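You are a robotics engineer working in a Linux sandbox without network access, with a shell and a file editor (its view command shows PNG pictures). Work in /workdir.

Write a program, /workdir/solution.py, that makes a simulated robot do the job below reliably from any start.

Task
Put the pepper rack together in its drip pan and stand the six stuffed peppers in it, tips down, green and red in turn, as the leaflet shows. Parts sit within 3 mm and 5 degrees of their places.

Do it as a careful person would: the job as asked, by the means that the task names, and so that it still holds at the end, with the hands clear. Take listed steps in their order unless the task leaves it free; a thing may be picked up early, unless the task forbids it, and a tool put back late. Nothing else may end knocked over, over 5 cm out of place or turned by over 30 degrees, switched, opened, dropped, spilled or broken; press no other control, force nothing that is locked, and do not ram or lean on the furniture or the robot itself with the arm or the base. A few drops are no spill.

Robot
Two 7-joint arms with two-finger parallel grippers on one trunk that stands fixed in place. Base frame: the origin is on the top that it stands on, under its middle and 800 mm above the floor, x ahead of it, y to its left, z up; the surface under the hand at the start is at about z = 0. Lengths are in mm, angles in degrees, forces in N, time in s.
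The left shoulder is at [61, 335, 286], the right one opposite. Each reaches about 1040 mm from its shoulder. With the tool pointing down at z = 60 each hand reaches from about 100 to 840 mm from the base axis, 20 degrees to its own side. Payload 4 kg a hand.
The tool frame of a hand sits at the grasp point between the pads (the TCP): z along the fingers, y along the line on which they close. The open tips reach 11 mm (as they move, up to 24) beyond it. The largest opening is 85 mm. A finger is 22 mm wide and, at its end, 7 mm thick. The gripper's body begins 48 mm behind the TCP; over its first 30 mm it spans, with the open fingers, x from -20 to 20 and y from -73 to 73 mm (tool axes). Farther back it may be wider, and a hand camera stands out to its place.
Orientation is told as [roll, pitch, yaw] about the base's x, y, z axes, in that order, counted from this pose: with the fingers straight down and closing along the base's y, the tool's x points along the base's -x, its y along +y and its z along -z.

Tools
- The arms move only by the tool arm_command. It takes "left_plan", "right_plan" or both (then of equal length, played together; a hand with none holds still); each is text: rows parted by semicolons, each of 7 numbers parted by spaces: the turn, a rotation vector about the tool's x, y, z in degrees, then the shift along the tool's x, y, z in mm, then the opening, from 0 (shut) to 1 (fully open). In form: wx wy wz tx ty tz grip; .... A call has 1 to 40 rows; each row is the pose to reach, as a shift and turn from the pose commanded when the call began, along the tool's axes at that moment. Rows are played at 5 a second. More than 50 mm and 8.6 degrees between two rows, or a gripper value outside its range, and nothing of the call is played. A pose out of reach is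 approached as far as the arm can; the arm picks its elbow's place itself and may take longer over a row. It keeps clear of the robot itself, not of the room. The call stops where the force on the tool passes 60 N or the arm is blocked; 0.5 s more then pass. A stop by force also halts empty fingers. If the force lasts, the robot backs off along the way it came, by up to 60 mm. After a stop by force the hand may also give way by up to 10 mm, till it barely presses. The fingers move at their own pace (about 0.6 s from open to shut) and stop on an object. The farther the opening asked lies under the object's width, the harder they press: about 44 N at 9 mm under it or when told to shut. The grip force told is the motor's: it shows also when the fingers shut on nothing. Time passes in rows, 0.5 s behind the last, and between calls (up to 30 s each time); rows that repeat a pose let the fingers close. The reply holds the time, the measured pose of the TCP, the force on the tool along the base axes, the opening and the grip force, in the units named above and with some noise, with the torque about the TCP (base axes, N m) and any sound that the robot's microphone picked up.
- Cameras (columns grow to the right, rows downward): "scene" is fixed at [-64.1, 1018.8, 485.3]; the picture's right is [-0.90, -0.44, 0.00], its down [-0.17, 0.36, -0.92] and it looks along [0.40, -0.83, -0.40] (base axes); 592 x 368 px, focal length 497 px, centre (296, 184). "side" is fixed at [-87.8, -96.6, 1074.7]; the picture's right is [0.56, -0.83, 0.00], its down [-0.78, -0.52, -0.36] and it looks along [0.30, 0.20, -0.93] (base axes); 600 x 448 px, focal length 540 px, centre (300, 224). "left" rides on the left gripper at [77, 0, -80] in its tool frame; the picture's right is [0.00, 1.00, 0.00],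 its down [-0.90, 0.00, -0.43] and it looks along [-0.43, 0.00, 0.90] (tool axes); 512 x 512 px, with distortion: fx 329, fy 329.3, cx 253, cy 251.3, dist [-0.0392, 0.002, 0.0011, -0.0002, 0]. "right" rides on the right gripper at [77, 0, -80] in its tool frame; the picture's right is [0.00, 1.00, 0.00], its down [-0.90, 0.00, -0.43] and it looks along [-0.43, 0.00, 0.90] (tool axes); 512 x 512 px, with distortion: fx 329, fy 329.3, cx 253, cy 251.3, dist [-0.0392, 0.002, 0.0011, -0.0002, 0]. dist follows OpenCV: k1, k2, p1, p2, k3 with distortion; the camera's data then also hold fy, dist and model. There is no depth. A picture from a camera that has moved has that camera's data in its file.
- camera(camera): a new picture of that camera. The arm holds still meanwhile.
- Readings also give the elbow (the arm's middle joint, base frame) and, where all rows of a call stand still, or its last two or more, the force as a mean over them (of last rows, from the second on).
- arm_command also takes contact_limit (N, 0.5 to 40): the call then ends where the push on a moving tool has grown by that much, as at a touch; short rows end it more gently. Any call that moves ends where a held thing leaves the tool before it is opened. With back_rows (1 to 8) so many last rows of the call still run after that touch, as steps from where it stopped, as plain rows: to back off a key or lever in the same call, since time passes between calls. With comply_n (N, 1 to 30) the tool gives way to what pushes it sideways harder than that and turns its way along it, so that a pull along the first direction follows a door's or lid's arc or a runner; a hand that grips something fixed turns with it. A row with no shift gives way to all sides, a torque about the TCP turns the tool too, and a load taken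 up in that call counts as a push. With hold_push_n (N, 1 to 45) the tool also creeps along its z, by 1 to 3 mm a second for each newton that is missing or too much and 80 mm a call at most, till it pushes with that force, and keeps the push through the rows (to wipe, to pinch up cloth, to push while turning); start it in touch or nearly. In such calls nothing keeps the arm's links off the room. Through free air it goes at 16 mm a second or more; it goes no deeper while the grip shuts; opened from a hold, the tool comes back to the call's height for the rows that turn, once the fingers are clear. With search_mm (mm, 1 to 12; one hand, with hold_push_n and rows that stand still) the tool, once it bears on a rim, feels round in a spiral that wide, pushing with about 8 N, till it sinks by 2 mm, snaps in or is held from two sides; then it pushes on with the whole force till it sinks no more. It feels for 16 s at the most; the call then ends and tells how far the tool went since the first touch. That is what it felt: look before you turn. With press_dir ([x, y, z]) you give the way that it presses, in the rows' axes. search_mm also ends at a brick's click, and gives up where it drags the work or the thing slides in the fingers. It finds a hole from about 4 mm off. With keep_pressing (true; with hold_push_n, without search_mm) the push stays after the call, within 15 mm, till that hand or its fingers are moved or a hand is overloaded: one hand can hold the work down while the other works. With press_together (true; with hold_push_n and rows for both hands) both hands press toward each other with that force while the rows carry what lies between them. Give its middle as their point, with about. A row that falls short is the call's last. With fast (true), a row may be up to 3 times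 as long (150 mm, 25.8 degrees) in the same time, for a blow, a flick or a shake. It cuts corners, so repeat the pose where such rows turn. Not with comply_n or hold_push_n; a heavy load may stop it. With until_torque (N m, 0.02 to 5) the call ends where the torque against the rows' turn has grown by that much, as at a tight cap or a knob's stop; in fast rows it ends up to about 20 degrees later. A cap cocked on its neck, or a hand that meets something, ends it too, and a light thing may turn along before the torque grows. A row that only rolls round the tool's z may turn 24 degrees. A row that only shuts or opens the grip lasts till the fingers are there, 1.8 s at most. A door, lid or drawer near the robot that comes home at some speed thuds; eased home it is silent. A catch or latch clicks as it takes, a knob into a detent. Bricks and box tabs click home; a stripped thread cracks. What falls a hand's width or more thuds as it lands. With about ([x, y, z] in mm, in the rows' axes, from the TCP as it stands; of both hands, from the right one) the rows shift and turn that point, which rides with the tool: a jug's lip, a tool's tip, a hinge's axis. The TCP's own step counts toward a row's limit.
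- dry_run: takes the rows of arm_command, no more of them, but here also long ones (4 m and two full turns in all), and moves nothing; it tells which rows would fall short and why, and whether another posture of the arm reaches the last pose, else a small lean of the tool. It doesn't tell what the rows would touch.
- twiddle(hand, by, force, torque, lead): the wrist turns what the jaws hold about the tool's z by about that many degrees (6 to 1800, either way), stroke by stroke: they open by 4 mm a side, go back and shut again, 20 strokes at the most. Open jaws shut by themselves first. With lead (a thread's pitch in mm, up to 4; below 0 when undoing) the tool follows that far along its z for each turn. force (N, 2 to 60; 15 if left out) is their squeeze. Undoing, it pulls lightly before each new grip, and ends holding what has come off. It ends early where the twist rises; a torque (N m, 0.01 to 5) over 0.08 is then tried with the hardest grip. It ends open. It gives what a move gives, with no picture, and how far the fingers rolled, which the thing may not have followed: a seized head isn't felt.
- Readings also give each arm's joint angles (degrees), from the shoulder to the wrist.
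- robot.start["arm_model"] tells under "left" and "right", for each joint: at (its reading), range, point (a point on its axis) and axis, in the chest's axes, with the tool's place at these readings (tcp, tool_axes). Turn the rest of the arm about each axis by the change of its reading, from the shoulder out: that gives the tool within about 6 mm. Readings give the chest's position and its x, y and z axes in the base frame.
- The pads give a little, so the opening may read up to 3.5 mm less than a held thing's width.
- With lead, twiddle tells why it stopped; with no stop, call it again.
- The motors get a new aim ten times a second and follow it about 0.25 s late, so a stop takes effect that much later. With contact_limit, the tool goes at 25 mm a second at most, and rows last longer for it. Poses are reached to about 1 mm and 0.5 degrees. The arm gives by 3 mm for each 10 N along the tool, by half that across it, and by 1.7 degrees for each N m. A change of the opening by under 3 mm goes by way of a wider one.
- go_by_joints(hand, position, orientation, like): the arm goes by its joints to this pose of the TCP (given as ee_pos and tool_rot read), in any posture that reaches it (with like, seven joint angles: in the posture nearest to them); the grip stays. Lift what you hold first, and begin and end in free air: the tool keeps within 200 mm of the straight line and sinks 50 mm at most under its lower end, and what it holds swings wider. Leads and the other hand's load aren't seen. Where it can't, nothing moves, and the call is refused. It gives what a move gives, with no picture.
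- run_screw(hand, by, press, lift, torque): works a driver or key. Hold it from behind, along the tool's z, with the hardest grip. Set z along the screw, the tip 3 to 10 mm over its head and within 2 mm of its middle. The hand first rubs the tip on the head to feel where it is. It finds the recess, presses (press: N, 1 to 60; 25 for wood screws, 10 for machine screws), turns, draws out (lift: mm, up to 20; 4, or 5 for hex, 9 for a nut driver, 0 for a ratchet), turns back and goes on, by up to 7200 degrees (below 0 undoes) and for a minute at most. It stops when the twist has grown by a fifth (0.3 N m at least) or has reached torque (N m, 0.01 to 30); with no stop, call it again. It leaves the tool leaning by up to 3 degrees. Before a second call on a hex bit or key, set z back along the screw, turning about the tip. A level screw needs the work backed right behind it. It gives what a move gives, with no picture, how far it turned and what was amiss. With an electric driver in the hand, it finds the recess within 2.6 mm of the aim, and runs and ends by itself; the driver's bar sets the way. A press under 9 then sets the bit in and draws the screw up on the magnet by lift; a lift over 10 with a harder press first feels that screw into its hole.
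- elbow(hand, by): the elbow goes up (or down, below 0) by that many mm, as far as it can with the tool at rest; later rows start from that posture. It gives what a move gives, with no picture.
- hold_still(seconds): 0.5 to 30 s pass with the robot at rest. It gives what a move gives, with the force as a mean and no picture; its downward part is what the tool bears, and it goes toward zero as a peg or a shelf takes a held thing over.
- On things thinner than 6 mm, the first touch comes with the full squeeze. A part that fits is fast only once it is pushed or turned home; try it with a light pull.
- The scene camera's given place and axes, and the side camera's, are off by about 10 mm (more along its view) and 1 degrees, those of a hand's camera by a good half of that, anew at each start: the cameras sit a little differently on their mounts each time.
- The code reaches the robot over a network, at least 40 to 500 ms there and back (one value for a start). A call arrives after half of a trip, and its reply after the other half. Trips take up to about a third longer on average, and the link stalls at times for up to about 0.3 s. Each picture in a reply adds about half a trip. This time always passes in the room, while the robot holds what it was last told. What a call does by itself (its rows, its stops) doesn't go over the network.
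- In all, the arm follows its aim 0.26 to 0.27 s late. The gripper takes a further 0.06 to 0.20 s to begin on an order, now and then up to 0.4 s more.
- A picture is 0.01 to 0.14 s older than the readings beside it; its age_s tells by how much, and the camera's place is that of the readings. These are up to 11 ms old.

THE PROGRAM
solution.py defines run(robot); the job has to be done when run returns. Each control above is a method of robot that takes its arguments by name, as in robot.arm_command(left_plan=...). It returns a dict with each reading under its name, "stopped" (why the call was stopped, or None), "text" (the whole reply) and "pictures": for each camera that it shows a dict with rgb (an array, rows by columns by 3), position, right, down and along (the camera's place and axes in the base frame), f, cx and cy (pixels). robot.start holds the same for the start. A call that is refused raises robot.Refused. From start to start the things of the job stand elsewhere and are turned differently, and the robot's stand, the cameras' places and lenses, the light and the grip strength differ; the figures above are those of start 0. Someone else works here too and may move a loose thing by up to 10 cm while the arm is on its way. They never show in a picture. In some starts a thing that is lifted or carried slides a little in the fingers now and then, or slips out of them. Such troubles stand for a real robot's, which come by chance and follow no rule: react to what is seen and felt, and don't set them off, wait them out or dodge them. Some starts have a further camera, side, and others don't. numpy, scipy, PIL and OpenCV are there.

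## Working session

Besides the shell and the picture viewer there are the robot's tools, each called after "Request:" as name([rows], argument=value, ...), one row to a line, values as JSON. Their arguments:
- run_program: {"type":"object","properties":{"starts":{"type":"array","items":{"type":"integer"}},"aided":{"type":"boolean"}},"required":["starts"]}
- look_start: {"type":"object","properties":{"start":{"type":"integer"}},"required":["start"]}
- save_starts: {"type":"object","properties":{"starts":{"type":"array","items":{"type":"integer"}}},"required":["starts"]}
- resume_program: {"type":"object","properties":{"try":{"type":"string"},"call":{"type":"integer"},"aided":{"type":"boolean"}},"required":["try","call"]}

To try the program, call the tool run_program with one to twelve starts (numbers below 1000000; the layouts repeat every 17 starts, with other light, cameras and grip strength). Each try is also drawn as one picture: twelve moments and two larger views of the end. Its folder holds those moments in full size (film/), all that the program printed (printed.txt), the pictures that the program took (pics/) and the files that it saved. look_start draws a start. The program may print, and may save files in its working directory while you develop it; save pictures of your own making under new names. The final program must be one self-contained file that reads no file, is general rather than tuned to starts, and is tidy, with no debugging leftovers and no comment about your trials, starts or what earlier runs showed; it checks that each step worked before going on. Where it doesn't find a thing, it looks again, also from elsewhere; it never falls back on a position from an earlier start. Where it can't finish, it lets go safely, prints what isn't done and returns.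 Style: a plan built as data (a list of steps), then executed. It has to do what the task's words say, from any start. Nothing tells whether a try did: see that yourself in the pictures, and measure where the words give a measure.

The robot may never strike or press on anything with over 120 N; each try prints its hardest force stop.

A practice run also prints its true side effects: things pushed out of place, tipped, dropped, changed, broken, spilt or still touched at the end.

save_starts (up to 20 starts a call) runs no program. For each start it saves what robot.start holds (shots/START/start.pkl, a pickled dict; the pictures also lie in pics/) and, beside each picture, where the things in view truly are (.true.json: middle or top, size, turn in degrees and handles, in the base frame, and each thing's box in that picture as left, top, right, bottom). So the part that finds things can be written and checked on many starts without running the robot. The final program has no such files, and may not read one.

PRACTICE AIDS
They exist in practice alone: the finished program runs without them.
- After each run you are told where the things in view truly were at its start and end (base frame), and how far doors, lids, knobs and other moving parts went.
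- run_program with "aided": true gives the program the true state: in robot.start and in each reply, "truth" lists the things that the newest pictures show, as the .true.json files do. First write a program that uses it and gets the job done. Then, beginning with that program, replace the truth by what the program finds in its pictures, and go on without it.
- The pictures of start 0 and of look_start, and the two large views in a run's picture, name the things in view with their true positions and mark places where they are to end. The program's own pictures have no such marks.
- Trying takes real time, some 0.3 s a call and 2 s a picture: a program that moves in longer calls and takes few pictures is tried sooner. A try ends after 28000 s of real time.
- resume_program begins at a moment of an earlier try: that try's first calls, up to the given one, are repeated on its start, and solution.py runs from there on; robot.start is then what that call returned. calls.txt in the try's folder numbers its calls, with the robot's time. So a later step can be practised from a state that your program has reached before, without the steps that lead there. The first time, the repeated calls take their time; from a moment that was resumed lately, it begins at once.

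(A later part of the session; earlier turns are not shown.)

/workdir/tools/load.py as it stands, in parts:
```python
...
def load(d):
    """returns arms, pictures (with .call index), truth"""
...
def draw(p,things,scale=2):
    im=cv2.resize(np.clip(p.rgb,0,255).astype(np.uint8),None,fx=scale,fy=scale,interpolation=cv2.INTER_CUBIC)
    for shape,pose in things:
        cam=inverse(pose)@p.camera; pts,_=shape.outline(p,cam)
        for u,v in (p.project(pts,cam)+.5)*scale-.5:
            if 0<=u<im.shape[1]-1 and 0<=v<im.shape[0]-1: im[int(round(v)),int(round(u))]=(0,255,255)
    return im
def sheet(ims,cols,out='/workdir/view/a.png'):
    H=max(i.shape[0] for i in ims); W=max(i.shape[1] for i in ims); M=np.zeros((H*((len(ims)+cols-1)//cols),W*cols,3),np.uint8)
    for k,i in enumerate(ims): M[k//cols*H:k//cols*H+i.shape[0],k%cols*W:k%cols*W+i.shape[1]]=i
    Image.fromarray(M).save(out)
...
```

```bash
cd /workdir && cat src/50_parts.py src/60_search.py
```

```text
# ---------------------------------------------------------------------------------------------
# The things on the table
# ---------------------------------------------------------------------------------------------

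LYING = turn(90 * X)
FROM_THE_SIDE = pose_of([[0, 1, 0], [0, 0, -1], [-1, 0, 0]], (0, 0, 0))
DARK_ON_WOOD = np.array([1.0, 0.0, -1.0])
WHITE_ON_WOOD = np.array([0.0, -0.3, -0.5])


@dataclass
class Grip:
    """A way to hold a part: the tips reach some depth past a point on it, about which the tool may lean."""
    point: tuple
    axes: np.ndarray
    depth: float
    width: float
    opening: float
    squeeze: float
    leans: tuple = (0,)
    spins: tuple = (0,)
    offsets: tuple = (0,)

    def tool(self, lean=0, spin=0, offset=0):
        """The tool's pose in the part's frame."""
        tilt = np.radians(abs(lean))
        beyond = (self.depth - 7 * np.sin(tilt)) / np.cos(tilt) - finger_reach(self.width)
        return turn(spin * Z) @ shift(self.point + offset * X) @ self.axes @ turn(lean * Y) @ shift(beyond * Z)

    def choices(self):
        """Each tool pose on offer, with a cost that grows as it gets less plain."""
        return [(self.tool(lean, spin, offset), abs(lean) / 8 + abs(offset) / 8)
                for lean, spin, offset in product(self.leans, self.spins, self.offsets)]


@dataclass(eq=False)
class Kind:
    """A kind of thing: its outline, the boxes that it fills, and the balls that it fills when carried."""
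    name: str
    shape: Shape
    boxes: list
    balls: np.ndarray = None
    top_grip: Grip = None
    side_grip: Grip = None
    seat_turns: tuple = (0, 180)


@dataclass(eq=False)
class Thing:
    kind: Kind
    pose: np.ndarray
    colour: str = ""

    def boxes(self):
        return [box.moved(self.pose) for box in self.kind.boxes]

    def solids(self):
        return [carry(self.pose, solid) for solid in self.kind.shape.solids]


def rounded_rectangle(length, width, radius, z):
    corners = grid((radius - length / 2, length / 2 - radius), (radius - width / 2, width / 2 - radius), [0])
    return (corners[:, None] + ring(radius, z, 24)).reshape(-1, 3)


def turned_solid(*profile):
    return np.concatenate([ring(radius, z) for z, radius in profile])


PAN = Kind("pan", Shape([np.r_[rounded_rectangle(299.8, 119.8, 14.3, 17.1), rounded_rectangle(291.8, 111.8, 10.3, 1)]],
                        contrast=DARK_ON_WOOD, shown=lambda points: points[:, 2] > 16),
           [block((-150, 150), (-60, 60), (0, 4))]
           + [block((-150, 150), (y - 3, y + 3), (0, 18)) for y in (-57, 57)]
           + [block((x - 3, x + 3), (-60, 60), (0, 18)) for x in (-147, 147)]
           + [block((x - 7, x + 7), (-29, 29), (0, 19)) for x in (-126, 126)])
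PAN_FLOOR = 4.0
SOCKET_TOP = 19.0

BOARD_TOP = 8.0
HOLDERS = [place(x, -60, BOARD_TOP, 90) for x in (-50, 50)]
RACK_BOARD = Kind("rack board", Shape([grid((-145, 145), (-110, 110), [BOARD_TOP])], contrast=WHITE_ON_WOOD),
                  [block((-145, 145), (-110, 110), (0, BOARD_TOP))]
                  + [block((-29, 29), (-7.5, 7.5), (0, 12)).moved(holder) for holder in HOLDERS]
                  + [block((x - 6, x + 6), (28, 72), (BOARD_TOP, 26)) for x in (-60, 60)])
PEPPER_BOARD = Kind("pepper board", Shape([grid((-125, 125), (-125, 125), [BOARD_TOP])], contrast=WHITE_ON_WOOD),
                    [block((-125, 125), (-125, 125), (0, BOARD_TOP))])

LEAFLET_LEAN = turn(26.7 * Y)
LEAFLET_DEPTH = 193.0
LEAFLET = Kind("leaflet", Shape([carry(LEAFLET_LEAN, grid((0, 1), (-210, 210), (0, 297)))]),
               [block((0, 130), (-212, 212), (0, 299)).moved(LEAFLET_LEAN)])

LEG_HEIGHT = 72.0
LEG = Kind("leg",
           Shape([grid((-23, 23), (-2, 2), (0, 56)),
                  np.r_[grid((-11, 11), (-2, 2), (56, 66)), grid((-7, 7), (-1, 1), [LEG_HEIGHT])]]),
           [block((-23, 23), (-2, 2), (0, 56)), block((-11, 11), (-2, 2), (56, LEG_HEIGHT))],
           np.c_[grid((-14, 14), [0], (9, 28, 47)), np.full(6, 11)],
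           top_grip=Grip((0, 0, 55), TOOL_DOWN, 12, 4, 30, 0, (0, -9, 9, -16, 16, -23, 23, -30, 30), (0, 180)),
           side_grip=Grip((0, 0, 18), FROM_THE_SIDE, 1.0, 46, 60, 30, (0, -10, -20)))

HOLES = (-90, -54, -18, 18, 54, 90)
SLOT = 126.0
PLATE_TOP = 62.0
PLATE = Kind("plate",
             Shape([grid((-138, 138), (-28, 28), (-2, 0))] + [grid((-138, 138), (y - 1, y + 1), (-12, -1)) for y in (-27, 27)],
                   [[ring(13.5, z) + x * X for z in (0, -2)] for x in HOLES]
                   + [[grid((x - 2.75, x + 2.75), (-11.75, 11.75), [z]) for z in (0, -2)] for x in (-SLOT, SLOT)]),
             [block((-138, 138), (-28, 28), (-12, 0))],
             np.c_[grid(np.linspace(-128, 128, 9), (-18, 18), [-4]), np.full(18, 13)],
             top_grip=Grip((0, 0, -4), TOOL_DOWN, 6, 56, 72, 34, (0, -12, 12, -22, 22), (0, 180), (0, -12, 12, -24, 24)))

PEPPER_RADIUS = 16.5
PEPPER_TIP = -32.5
PEPPER = Kind("pepper",
              Shape([turned_solid((PEPPER_TIP, 0.8), (-31.3, 2.6), (-29, 4.3), (-26, 6.1), (-22, 8), (-17, 9.7), (-11, 11.2),
                                  (0, 12.5)),
                     turned_solid((0, PEPPER_RADIUS), (22.5, PEPPER_RADIUS)),
                     turned_solid((22.5, 14.3), (31, 14.3), (36, 13.8), (38.5, 12.3), (41, 7))]),
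              [block((-16.5, 16.5), (-16.5, 16.5), (0, 22.5)), block((-14, 14), (-14, 14), (22.5, 41)),
               block((-11, 11), (-11, 11), (PEPPER_TIP, 0))],
              np.array([(0, 0, -22, 11), (0, 0, 5, 18), (0, 0, 25, 18)], float),
              top_grip=Grip((0, 0, 33), TOOL_DOWN, 8.5, 29, 47, 23, spins=(0, 180)),
              side_grip=Grip((0, 0, 7), FROM_THE_SIDE, 9.5, 32.5, 55, 27, (0, -10, -18, -26, -33, 10)),
              seat_turns=(0, 180, -20, 20, 160, 200))


# ---------------------------------------------------------------------------------------------
# Searching the table
# ---------------------------------------------------------------------------------------------

CELL = 2.5
MAP_X, MAP_Y = np.arange(40, 840, CELL), np.arange(-700, 760, CELL)
EDGE_BINS = 8


def colour_classes(rgb):
    red, green, blue = np.moveaxis(rgb, -1, 0)
    total = np.maximum(red + green + blue, 1)
    warmth, share = (red - blue) / total, (green - blue) / np.maximum(red - blue, 1)
    grey = (np.abs(warmth) < 0.11) & (green < 1.15 * red)
    return {"wood": (warmth > 0.14) & (share > 0.22) & (share < 0.6) & (red < 1.9 * green),
            "grey": grey, "dark": grey & (total < 270), "pale": grey & (total > 330),
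            "green": (green > 1.15 * red) & (green > 1.25 * blue), "red": (red > 2.1 * green) & (red > 50),
            "bacon": (warmth > 0.07) & (red > 150) & (red < 2.1 * green) & (share < 0.4)}


def edge_classes(rgb):
    """For each of some directions: how clearly an edge faces that way."""
    smooth = cv2.GaussianBlur(rgb, (0, 0), 0.6)
    along_x, along_y = (cv2.Sobel(smooth, cv2.CV_32F, *order) / 8 for order in ((0, 1), (1, 0)))
    doubled = ((along_x + 1j * along_y) ** 2).mean(axis=2)
    strength = np.clip(np.abs(doubled) ** 0.5 / 5 - 0.4, 0, 1)
    return {index: strength * np.cos(np.angle(doubled) - 2 * np.pi * index / EDGE_BINS) for index in range(EDGE_BINS)}


def edge_bin(angles):
    return np.round(np.asarray(angles) / 180 * EDGE_BINS).astype(int) % EDGE_BINS


class TopView:
    """Pictures laid onto a level plane, as maps of colour classes and of edge directions."""

    def __init__(self, pictures, height, hidden_by=()):
        self.height = height
        points = np.dstack(np.meshgrid(MAP_X, MAP_Y, [height], indexing="ij"))
        sums, weights = {}, 1e-9
        for picture in pictures:
            pixels = np.clip(picture.project(points), -9, 999)
            seen = picture.sample(picture.free_view(hidden_by), pixels)
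            weight = seen * (300 / np.linalg.norm(points - picture.camera[:3, 3], axis=2)).astype(np.float32) ** 6
            rgb = picture.sample(picture.rgb, pixels)
            for name, layer in {**colour_classes(rgb), **edge_classes(rgb)}.items():
                sums[name] = sums.get(name, 0) + weight * layer
            weights = weights + weight
        self.layers = {name: (layer / weights).astype(np.float32) for name, layer in sums.items()}

    def search(self, pattern, yaws, least, count=1):
        """The poses where a pattern scores best, and no less than some least score.

        A pattern lists (layer, weight, points). Points on the layer "edge" carry the angle of their normal.
        """
        border = int(max(np.linalg.norm(points[:, :2], axis=1).max() for _, _, points in pattern) / CELL) + 2
        padded = {name: np.pad(cv2.GaussianBlur(layer, (0, 0), 0.7), border) for name, layer in self.layers.items()}
        best, best_yaw = np.zeros((2, len(MAP_X), len(MAP_Y)), np.float32)
        for yaw in yaws:
            score = np.zeros_like(best)
            for layer, weight, points in pattern:
                cells = np.round(carry(turn(yaw * Z), points)[:, :2] / CELL).astype(int) + border
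                names = edge_bin(points[:, 2] + yaw) if layer == "edge" else [layer] * len(points)
                total = np.zeros_like(best)
                for name, (row, column) in zip(names, cells):
                    total += padded[name][row:row + len(MAP_X), column:column + len(MAP_Y)]
                score += total * (weight / len(points))
            best_yaw[score > best] = yaw
            best = np.maximum(best, score)
        poses = []
        while len(poses) < count and best.max() >= least:
            row, column = np.unravel_index(best.argmax(), best.shape)
            poses.append(place(MAP_X[row], MAP_Y[column], self.height, best_yaw[row, column]))
            cv2.circle(best, (int(column), int(row)), int(27 / CELL), 0, -1)
        return poses

    def far_edge(self):
        """How far ahead the table top reaches, at the least, where its end is in sight."""
        wood = cv2.blur(self.layers["wood"], (41, 3)) > 0.6
        ends = MAP_X[::-1][wood[::-1].argmax(axis=0)]
        return float(np.percentile(ends[wood.any(axis=0) & (np.abs(MAP_Y + 150) < 250)], 60))


def frame_points(length, width, spacing=14.0):
    """Points round a rectangle, each with the angle of its normal."""
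    xs, ys = (np.linspace(-side / 2, side / 2, int(side / spacing) + 2)[1:-1] for side in (length, width))
    return np.r_[grid(xs, (-width / 2, width / 2), [90]), grid((-length / 2, length / 2), ys, [0])]


def slab_pattern(layer, length, width):
    return [(layer, 0.5, frame_points(length - 14, width - 14)), ("wood", 0.5, frame_points(length + 16, width + 16))]


def pepper_pattern(colour):
    """A pepper lying with its stem end towards -y."""
    return [(colour, 0.45, np.r_[grid((-5, 0, 5), (6, 12, 18), [0]), grid([0], [24], [0])]),
            (colour, 0.3, grid((-8, 0, 8), (-28, -33), [0])),
            ("bacon", 0.25, grid((-10, 0, 10), (-6, -11, -16), [0])),
            (colour, -0.4, np.r_[grid((-9, 0, 9), (-7, -15, -46), [0]), grid((-17, 17), (12, 24), [0])])]


PAN_PATTERN = slab_pattern("dark", 296, 116)
LEAFLET_PATTERN = [("pale", 0.4, grid((8, 16), np.linspace(-200, 200, 21), [0])),
                   ("wood", 0.4, grid([-7], np.linspace(-200, 200, 21), [0])),
                   ("wood", 0.2, grid((0, 8), (-224, 224), [0]))]
PLATE_PATTERN = [("edge", 0.5, np.concatenate([np.c_[(ring(13.5, 0, 8) + x * X)[:, :2], np.arange(0, 360, 45)] for x in HOLES])),
                 ("edge", 0.25, frame_points(276, 56)),
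                 ("grey", 0.25, grid(np.linspace(-130, 130, 11), (-21, 21), [0]))]
FLAT_LEG_PATTERN = [("edge", 0.75, np.r_[frame_points(46, 56, 6)[:, :] * [1, 1, 1] - 28 * Y, grid((-11, 11), (-60, -65), [0]),
                                        grid((-4, 4), [-72], [90])]),
                    ("grey", 0.25, grid((-17, 0, 17), (-6, -28, -50), [0]))]


def calibrate_cameras(pictures):
    """Find how the hand cameras truly sit, from pictures of the pan. Returns the pan's pose."""
    matches, guesses = [], []
    for picture in pictures:
        for guess in TopView([picture], 12).search(PAN_PATTERN, range(0, 180, 4), 0.72):
            guess = nearest_turn(raised(guess, -12), guesses[0] if guesses else guess)
            fit = fit_shape(PAN.shape, guess, [picture], (2, 2, 4, 10, 10, 20), (16, 10, 6, 3, 2))
            if fit.good(0.55, 80):
                matches.append(Match(picture, PAN.shape, fit.pose, 2, picture.free_view()))
                guesses.append(guess)
    arms = list(dict.fromkeys(picture.arm for picture in pictures))
    if any(sum(match.picture.arm is arm for match in matches) < 2 for arm in arms):
        raise Trouble("the pan was not seen well enough to set the cameras true")
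    play = np.r_[0.05, 0.05, 5, 20, 20, 0.3, np.tile([1, 1, 1, 6, 6, 10], len(arms))]

    def residuals(values):
        pan, *mounts = (twist(six) for six in (values * play).reshape(-1, 6))
        cameras = [match.picture.tool @ CAMERA_MOUNT @ mounts[arms.index(match.picture.arm)] for match in matches]
        return np.concatenate([match.gaps(guesses[0] @ pan, camera) * match.weights
                               for match, camera in zip(matches, cameras)])

    values = np.zeros(len(play))
    for reach in (30, 3, 2):
        values = narrow_down(residuals, values, reach)
        change, *mounts = (twist(six) for six in (values * play).reshape(-1, 6))
        for arm, mount in zip(arms, mounts):
            arm.mount = CAMERA_MOUNT @ mount
        pan = guesses[0] @ change
        matches = [Match(match.picture, PAN.shape, pan, 3, match.picture.free_view()) for match in matches]
    if min(match.agreeing(pan) / max(match.count, 1) for match in matches) < 0.6:
        raise Trouble("the pictures of the pan do not agree")
    return pan


def nearest_turn(pose, like):
    """Of a pose and its half turn about z, the one that is turned more like another."""
    return pose if pose[:3, 0] @ like[:3, 0] >= 0 else pose @ HALF_TURN
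```

```bash
cd /workdir && for f in tools/build.py tools/rec.py tools/collect.py tools/load.py tools/bundle.py tools/mont.py; do echo "=== $f"; cat $f; done
```

```text
=== tools/build.py
"""build.py [dev tail files...]: concatenate src into solution.py, with an optional dev tail."""
import sys,glob
s=''.join(open(f).read() for f in sorted(glob.glob('/workdir/src/*.py')))
for f in sys.argv[1:]: s+='\n\n'+open(f).read()
open('/workdir/solution.py','w').write(s)
compile(s,'solution.py','exec'); print(len(s.splitlines()),'lines')
=== tools/rec.py
# ---- dev: record calls
import pickle, time, traceback, zlib
np.set_printoptions(precision=1, suppress=True, linewidth=200)
TRACE = []
def note(*a): TRACE.append(' '.join(str(x) for x in a))
class Rec:
    def __init__(s, robot):
        s.r = robot; s.start = robot.start; s.Refused = robot.Refused; s.log = []; s.t = 0
    def __getattr__(s, n):
        f = getattr(s.r, n)
        def g(**k):
            try: r = f(**k)
            except s.Refused as e:
                s.log.append((n, k, str(e))); note('   [%d] REFUSED' % len(s.log), n, e); raise
            s.log.append((n, k, r)); s.t = r.get('time_s', s.t)
            h = k.get('hand') or k.get('camera') or ('left' if 'left_plan' in k else 'right')
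            if n == 'camera': note('   [%d] pic %s' % (len(s.log), h))
            elif n != 'hold_still':
                extra = [(a, b) for a, b in r.items() if not a.startswith(('left_', 'right_', 'chest', 'left joints allow', 'right joints allow')) and a not in ('text', 'pictures', 'stopped', 'time_s', 'truth')]
                note('   [%d] t%.0f %s %s%s' % (len(s.log), s.t, h, 'JOINTS' if n == 'go_by_joints' else 'rows%d' % (k[h + '_plan'].count(';') + 1), ' feel' if 'contact_limit' in k else ''),
                      r[h + '_ee_pos'], r[h + '_tool_rot'], 'w', r[h + '_width'], r[h + '_finger_force'], 'F', r[h + '_ft_force'], (r['stopped'] or '')[:110], extra or '')
            return r
        return g
    def save(s):
        pickle.dump((s.start, s.log), open('log.pkl', 'wb')); open('trace.txt', 'w').write('\n'.join(TRACE) + '\n')
def recorded(fn):
    def run(robot):
        rec = Rec(robot)
        try: fn(rec)
        except Exception: print(traceback.format_exc())
        rec.save()
    return run
=== tools/collect.py
def collect(robot):
    L, R = Arm(robot, 'left'), Arm(robot, 'right'); L.other, R.other = R, L
    truth = {(t['name'], tuple(t['centre'])): t for t in robot.start.get('truth', [])}
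    furn = [block((610, 900), (-1500, 1500), (0, 900)), block((470, 900), (80, 900), (0, 275))]
    def look(arm, target, reach, yaws, slants):
        Planner(arm, furn, [block((100, 900), (-600, 700), (0, 80))]).travel([[viewpoint(np.array(target, float), reach, y, s)] for y in yaws for s in slants])
        p = arm.look()
        for t in robot.log[-1][2].get('truth', []): truth[(t['name'], tuple(t['centre']))] = t
    for a in (L, R): a.move(raised(a.pose, max(0, 340 - a.pose[2, 3])))
    look(R, (370, -290, 0), 480, range(0, 360, 30), [5])
    look(L, (400, 30, 0), 480, range(0, 360, 30), [5])
    look(L, (370, 370, 0), 480, range(0, 360, 30), [5])
    pan = [t for t in truth.values() if t['name'] == 'drip pan'][0]; c = (pan['centre'][0], pan['centre'][1], 0)
    furn[0] = block((640, 900), (-1500, 1500), (0, 900))
    for y in (20, 110, 200): look(L, c, 250, range(y - 20, y + 21, 10), [15, 25])
    look(L, (330, 400, 0), 330, [180, 160, 200], [25])
    for y in (-20, -200): look(R, c, 250, range(y - 20, y + 21, 10), [15, 25])
run = recorded(collect)
=== tools/load.py
import glob,pickle,time,json,sys
for f in sorted(glob.glob('/workdir/src/[1-8]*.py')): exec(compile(open(f).read(),f,'exec'))
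from PIL import Image
np.set_printoptions(precision=2,suppress=True,linewidth=200)
class Stub:
    def __init__(s,start): s.start=start
def load(d):
    """returns arms, pictures (with .call index), truth"""
    st,log=pickle.load(open(f'/workdir/runs/{d}/log.pkl','rb'))
    rb=Stub(st); L,R=Arm(rb,'left'),Arm(rb,'right'); L.other,R.other=R,L; A={'left':L,'right':R}; P=[]; T={}
    for i,(n,k,r) in enumerate(log):
        if isinstance(r,str): continue
        for t in r.get('truth',[]): T[(t['name'],tuple(t['centre']))]=t
        if n=='camera':
            p=Picture(r['pictures'][k['camera']],A[k['camera']]); p.call=i+1; P.append(p)
        else: L._read(r); R._read(r)
    return A,P,list(T.values())
def draw(p,things,scale=2):
    im=cv2.resize(np.clip(p.rgb,0,255).astype(np.uint8),None,fx=scale,fy=scale,interpolation=cv2.INTER_CUBIC)
    for shape,pose in things:
        cam=inverse(pose)@p.camera; pts,_=shape.outline(p,cam)
        for u,v in (p.project(pts,cam)+.5)*scale-.5:
            if 0<=u<im.shape[1]-1 and 0<=v<im.shape[0]-1: im[int(round(v)),int(round(u))]=(0,255,255)
    return im
def sheet(ims,cols,out='/workdir/view/a.png'):
    H=max(i.shape[0] for i in ims); W=max(i.shape[1] for i in ims); M=np.zeros((H*((len(ims)+cols-1)//cols),W*cols,3),np.uint8)
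    for k,i in enumerate(ims): M[k//cols*H:k//cols*H+i.shape[0],k%cols*W:k%cols*W+i.shape[1]]=i
    Image.fromarray(M).save(out)
def fmt(T): return '(%.1f,%.1f,%.1f|%.1f s%.1f)'%(*T[:3,3],heading(T),slope(T))
=== tools/bundle.py
exec(open('tools/load.py').read())
def bundle(P,T,A,lens,offs,told=False):
    g={n:[t for t in T if t['name']==n] for n in('drip pan','rack board','pepper board')}
    th=[(k,place(*g[n][0]['centre'][:2],0,g[n][0]['yaw'])) for k,n in((PAN,'drip pan'),(RACK_BOARD,'rack board'),(PEPPER_BOARD,'pepper board')) if g[n]]
    arms=list(A.values()); base={a:a.mount.copy() for a in arms}
    for p in P:
        if not hasattr(p,'f0'): p.f0,p.c0,p.t0=p.focal.copy(),p.centre.copy(),p.tool.copy()
    play=np.r_[np.tile([1,1,1,6,6,10,.02*lens,4*lens,4*lens,2*offs,2*offs,2*offs],2),np.tile([1,2,2],len(th))]
    def apply(v):
        x=v*play
        for i,a in enumerate(arms):
            y=x[12*i:12*i+12]; a.mount=base[a]@twist(y[:6])
            for p in P:
                if p.arm is a: p.focal=p.f0*(1+y[6]); p.centre=p.c0+y[7:9]; p.tool=shift(y[9:12])@p.t0
        return [q@place(x[25+3*i],x[26+3*i],0,x[24+3*i]) for i,(k,q) in enumerate(th)]
    v=np.zeros(len(play))
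    for reach in(14,8,4,2,2):
        po=apply(v); M=[(i,Match(p,k.shape,po[i],reach,p.free_view())) for i,(k,q) in enumerate(th) for p in P]; M=[(i,m) for i,m in M if len(m.points)>25]
        def res(v):
            po=apply(v); return np.concatenate([m.gaps(po[i])*m.weights for i,m in M])
        v=narrow_down(res,v,reach)
    po=apply(v); x=v*play
    print('  lens',lens,'offs',offs,[fmt(q) for q in po]); print('     L',untwist(inverse(CAMERA_MOUNT)@arms[0].mount),x[6:12]*[100,1,1,1,1,1],'R',untwist(inverse(CAMERA_MOUNT)@arms[1].mount),x[18:24]*[100,1,1,1,1,1])
    print('    ',' '.join('%s%d:%d=%.2f'%(m.picture.arm.name[0],m.picture.call,i,np.median(abs(m.gaps(po[i])))) for i,m in M))
    for a in arms: a.mount=base[a]
    for p in P: p.focal,p.centre,p.tool=p.f0,p.c0,p.t0
if __name__=='__main__':
  for d in ('007_start0','007_start4','008_start31'):
    A,P,T=load(d); print(d,[(t['centre'],t['yaw']) for t in T if t['name'] in('drip pan','rack board','pepper board')])
    for l,o in((0,0),(1,0),(0,1)): bundle(P,T,A,l,o)
=== tools/mont.py
import sys
from PIL import Image, ImageDraw
def mont(files,out,cols=3,scale=1.0):
    ims=[Image.open(f).convert('RGB') for f in files]
    W=int(max(i.width for i in ims)*scale); H=int(max(i.height for i in ims)*scale)
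    M=Image.new('RGB',(W*min(cols,len(ims)),H*((len(ims)+cols-1)//cols)))
    for k,(f,im) in enumerate(zip(files,ims)):
        if scale!=1: im=im.resize((int(im.width*scale),int(im.height*scale)),Image.LANCZOS)
        ImageDraw.Draw(im).text((4,4),f.split('/')[-1],fill=(255,255,0))
        M.paste(im,((k%cols)*W,(k//cols)*H))
    M.save(out)
if __name__=='__main__':
    mont(sys.argv[4:],sys.argv[1],int(sys.argv[2]),float(sys.argv[3]))
```

View /workdir/start0/pics/000_side.png

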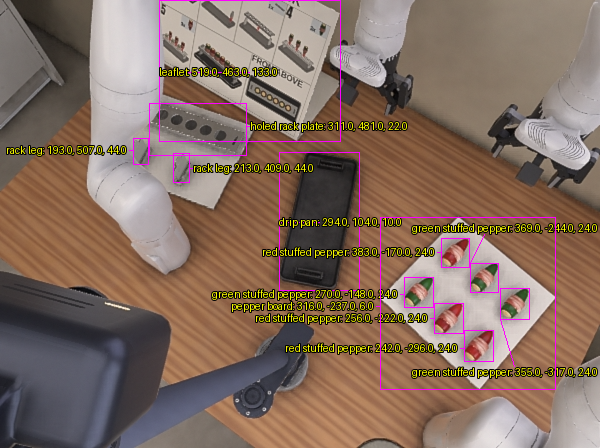

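View /workdir/start0/pics/000_scene.png

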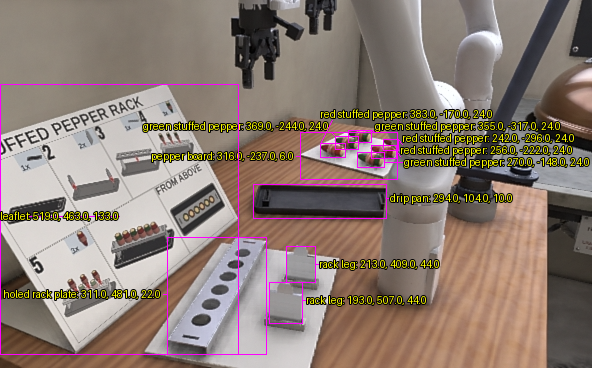

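```bash
cd /workdir && cat tools/t.py; cat tools/truth_table.py; python3 -c "
import json
d=json.load(open('shots/0/pics/'+sorted(__import__('os').listdir('shots/0/pics'))[-1]))
print(d)
" | cut -c1-3500; ls shots/0 shots/0/pics; cat runs/008_start31/trace.txt | cut -c1-200; ls runs/008_start31
```

```text
exec(open('tools/load.py').read())
def pad(opening,side):
    tip=finger_reach(opening)
    rim = [(-10.6, -37), (-10.6, -3), (-9.7, -0.9), (-7.6, 0), (7.6, 0), (9.7, -0.9), (10.6, -3), (10.6, -37)]
    return Shape([np.array([(x, side * opening / 2, tip + z) for x, z in rim])],contrast=np.ones(3)/3,shown=lambda p:p[:,2]>tip-33)
ims=[]
for d,m0 in (('007_start0',([0.05,0.75,-0.07,-0.94,0.41,5.8],[0.5,0.21,-0.6,-0.62,3.24,-0.53])),('007_start4',([0.21,0.15,0.26,-0.18,-2.81,1.3],[-0.84,-0.29,-0.1,-1.02,1.29,-3.69])),('008_start31',([0.29,0.43,-0.42,-1.61,8.32,12.18],[0.23,0.51,-0.38,0.76,-0.36,-13.16]))):
    A,P,T=load(d)
    for a,m in zip(A.values(),m0):
        a.mount=CAMERA_MOUNT@twist(m); Q=[p for p in P if p.arm is a]; v=np.zeros(3); full=np.ones((512,512),np.uint8)
        for reach in(8,4,2,2):
            a.mount=CAMERA_MOUNT@twist(m)@shift(v*5)
            M=[Match(p,pad(85,s),p.tool,reach,full) for p in Q for s in(-1,1)]
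            v=narrow_down(lambda v:np.concatenate([k.gaps(k.picture.tool,k.picture.tool@CAMERA_MOUNT@twist(m)@shift(v*5))*k.weights for k in M]),v,reach)
        print(d,a.name,a.width,v*5,np.array([np.median(abs(k.gaps(k.picture.tool))) for k in M]))
        ims.append(draw(Q[0],[(pad(85,s),Q[0].tool) for s in(-1,1)],1.5)[420:])
sheet(ims,2)
import json,glob,pickle,sys,os
for s in sorted(int(x) for x in os.listdir('shots')):
    th={}
    for f in glob.glob(f'shots/{s}/pics/*.true.json'):
        for t in json.load(open(f))['things']:
            th[(t['name'],tuple(t['centre']))]=t
    d=pickle.load(open(f'shots/{s}/start.pkl','rb'))
    print('==',s,list(d['pictures']),d['left_ee_pos'],d['left_tool_rot'],d['right_ee_pos'],d['right_tool_rot'],d['chest position'], d['left_width'])
    for k in sorted(th):
        t=th[k]
        print('   ',t['name'],t['centre'],t['size'],t['yaw'],t['tilt'],t['foot_top_z'])
{'time_s': 0.0, 'things': [{'name': 'drip pan', 'centre': [294.0, 104.0, 10.0], 'size': [300.0, 120.0, 19.0], 'yaw': -157.0, 'tilt': 0, 'foot_top_z': [0.0, 19.0], 'box': [279, 152, 359, 290]}, {'name': 'rack leg', 'centre': [193.0, 507.0, 44.0], 'size': [4.0, 46.0, 72.0], 'yaw': -78.0, 'tilt': 0, 'foot_top_z': [8.0, 80.0], 'box': [133, 138, 148, 164]}, {'name': 'rack leg', 'centre': [213.0, 409.0, 44.0], 'size': [4.0, 46.0, 72.0], 'yaw': -78.0, 'tilt': 0, 'foot_top_z': [8.0, 80.0], 'box': [173, 153, 189, 182]}, {'name': 'holed rack plate', 'centre': [311.0, 481.0, 22.0], 'size': [276.0, 56.0, 12.0], 'yaw': -78.0, 'tilt': 0, 'foot_top_z': [16.0, 28.0], 'box': [149, 103, 246, 155]}, {'name': 'green stuffed pepper', 'centre': [270.0, -148.0, 24.0], 'size': [33.0, 33.0, 73.0], 'yaw': -101.0, 'tilt': 90, 'foot_top_z': [5.0, 44.0], 'box': [404, 277, 433, 307]}, {'name': 'red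 stuffed pepper', 'centre': [256.0, -222.0, 24.0], 'size': [33.0, 33.0, 73.0], 'yaw': -101.0, 'tilt': 90, 'foot_top_z': [5.0, 44.0], 'box': [434, 303, 463, 333]}, {'name': 'green stuffed pepper', 'centre': [369.0, -244.0, 24.0], 'size': [33.0, 33.0, 73.0], 'yaw': -101.0, 'tilt': 90, 'foot_top_z': [5.0, 44.0], 'box': [470, 263, 498, 292]}, {'name': 'red stuffed pepper', 'centre': [242.0, -296.0, 24.0], 'size': [33.0, 33.0, 73.0], 'yaw': -101.0, 'tilt': 90, 'foot_top_z': [5.0, 44.0], 'box': [464, 330, 493, 361]}, {'name': 'green stuffed pepper', 'centre': [355.0, -317.0, 24.0], 'size': [33.0, 33.0, 73.0], 'yaw': -101.0, 'tilt': 90, 'foot_top_z': [5.0, 44.0], 'box': [500, 288, 529, 319]}, {'name': 'red stuffed pepper', 'centre': [383.0, -170.0, 24.0], 'size': [33.0, 33.0, 73.0], 'yaw': -101.0, 'tilt': 90, 'foot_top_z': [5.0, 44.0], 'box': [441, 238, 469, 267]}, {'name': 'pepper board', 'centre': [316.0, -237.0, 6.0], 'size': [250.0, 250.0, 11.0], 'yaw': -101.0, 'tilt': 0, 'foot_top_z': [0.0, 11.0], 'box': [380, 217, 555, 389]}, {'name': 'leaflet', 'centre': [519.0, 463.0, 133.0], 'size': [420.0, 193.0, 265.0], 'yaw': -90.0, 'tilt': 0, 'foot_top_z': [0.0, 265.0], 'box': [159, 0, 340, 141]}]}
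shots/0:
pics
start.pkl

shots/0/pics:
000_left.json
000_left.png
000_left.true.json
000_right.json
000_right.png
000_right.true.json
000_scene.json
000_scene.png
000_scene.true.json
000_side.json
000_side.png
000_side.true.json
   [1] t2 left rows4 [543.2, -7.0, 339.4] [0.0, 0.0, -0.1] w 84.9 0.0 F [0.1, 0.1, -0.2]  
   [2] t3 right rows4 [518.5, -566.1, 340.6] [0.0, 0.0, 0.0] w 85.3 0.1 F [-0.1, 0.5, -0.4]  
   [3] t7 right rows11 [375.9, -279.5, 381.2] [-0.2, 15.6, 59.8] w 85.3 0.0 F [-0.9, 1.1, 0.8]  
   [4] pic right
   [5] t10 left rows7 [410.0, 35.5, 380.3] [0.3, 15.3, 30.1] w 84.9 0.1 F [-0.4, -0.2, -0.7]  
   [6] pic left
   [7] t14 left rows12 [375.2, 380.0, 379.5] [-0.1, 15.5, 59.9] w 84.9 0.1 F [-0.1, -1.5, 0.5]  
   [8] pic left
   [9] t19 left rows14 [236.6, 29.8, 157.5] [-0.1, 5.6, 0.1] w 84.9 0.0 F [0.5, 0.6, 0.1]  
   [10] pic left
   [11] t24 left rows14 [232.9, 32.4, 154.2] [0.0, 5.4, 90.0] w 84.9 0.1 F [0.1, 0.0, 0.1]  
   [12] pic left
   [13] t28 left rows14 [255.9, 28.7, 152.6] [0.0, -4.6, -179.9] w 84.9 0.1 F [0.3, 0.0, 0.5]  
   [14] pic left
   [15] t33 left rows15 [382.3, 380.2, 224.3] [0.1, -4.5, 160.0] w 84.9 0.0 F [-0.1, -0.9, -0.2]  
   [16] pic left
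   [17] t39 right rows21 [337.6, -55.9, 224.2] [11.7, -5.5, -131.4] w 85.3 0.1 F [-0.3, 0.2, 0.6]  
   [18] t43 right rows14 [216.2, 43.9, 152.8] [0.1, -4.3, -39.8] w 85.3 0.0 F [0.5, 0.4, 0.9]  
   [19] pic right
   [20] t49 right rows20 [256.0, 29.9, 152.9] [0.0, -4.5, -180.0] w 85.3 0.0 F [-0.4, 0.2, 0.2]  
   [21] pic right
calls.txt
film
film.png
log.pkl
pics
printed.txt
solution.py
trace.txt
```

```bash
cd /workdir && cat > tools/t.py <<'E'
exec(open('tools/load.py').read())
A,P,T=load('008_start31')
sheet([draw(p,[],1) for p in (P[0],P[1],P[2],P[3],P[6],P[7])],3)
E
python3 tools/t.py
```

```text
(no output)
```

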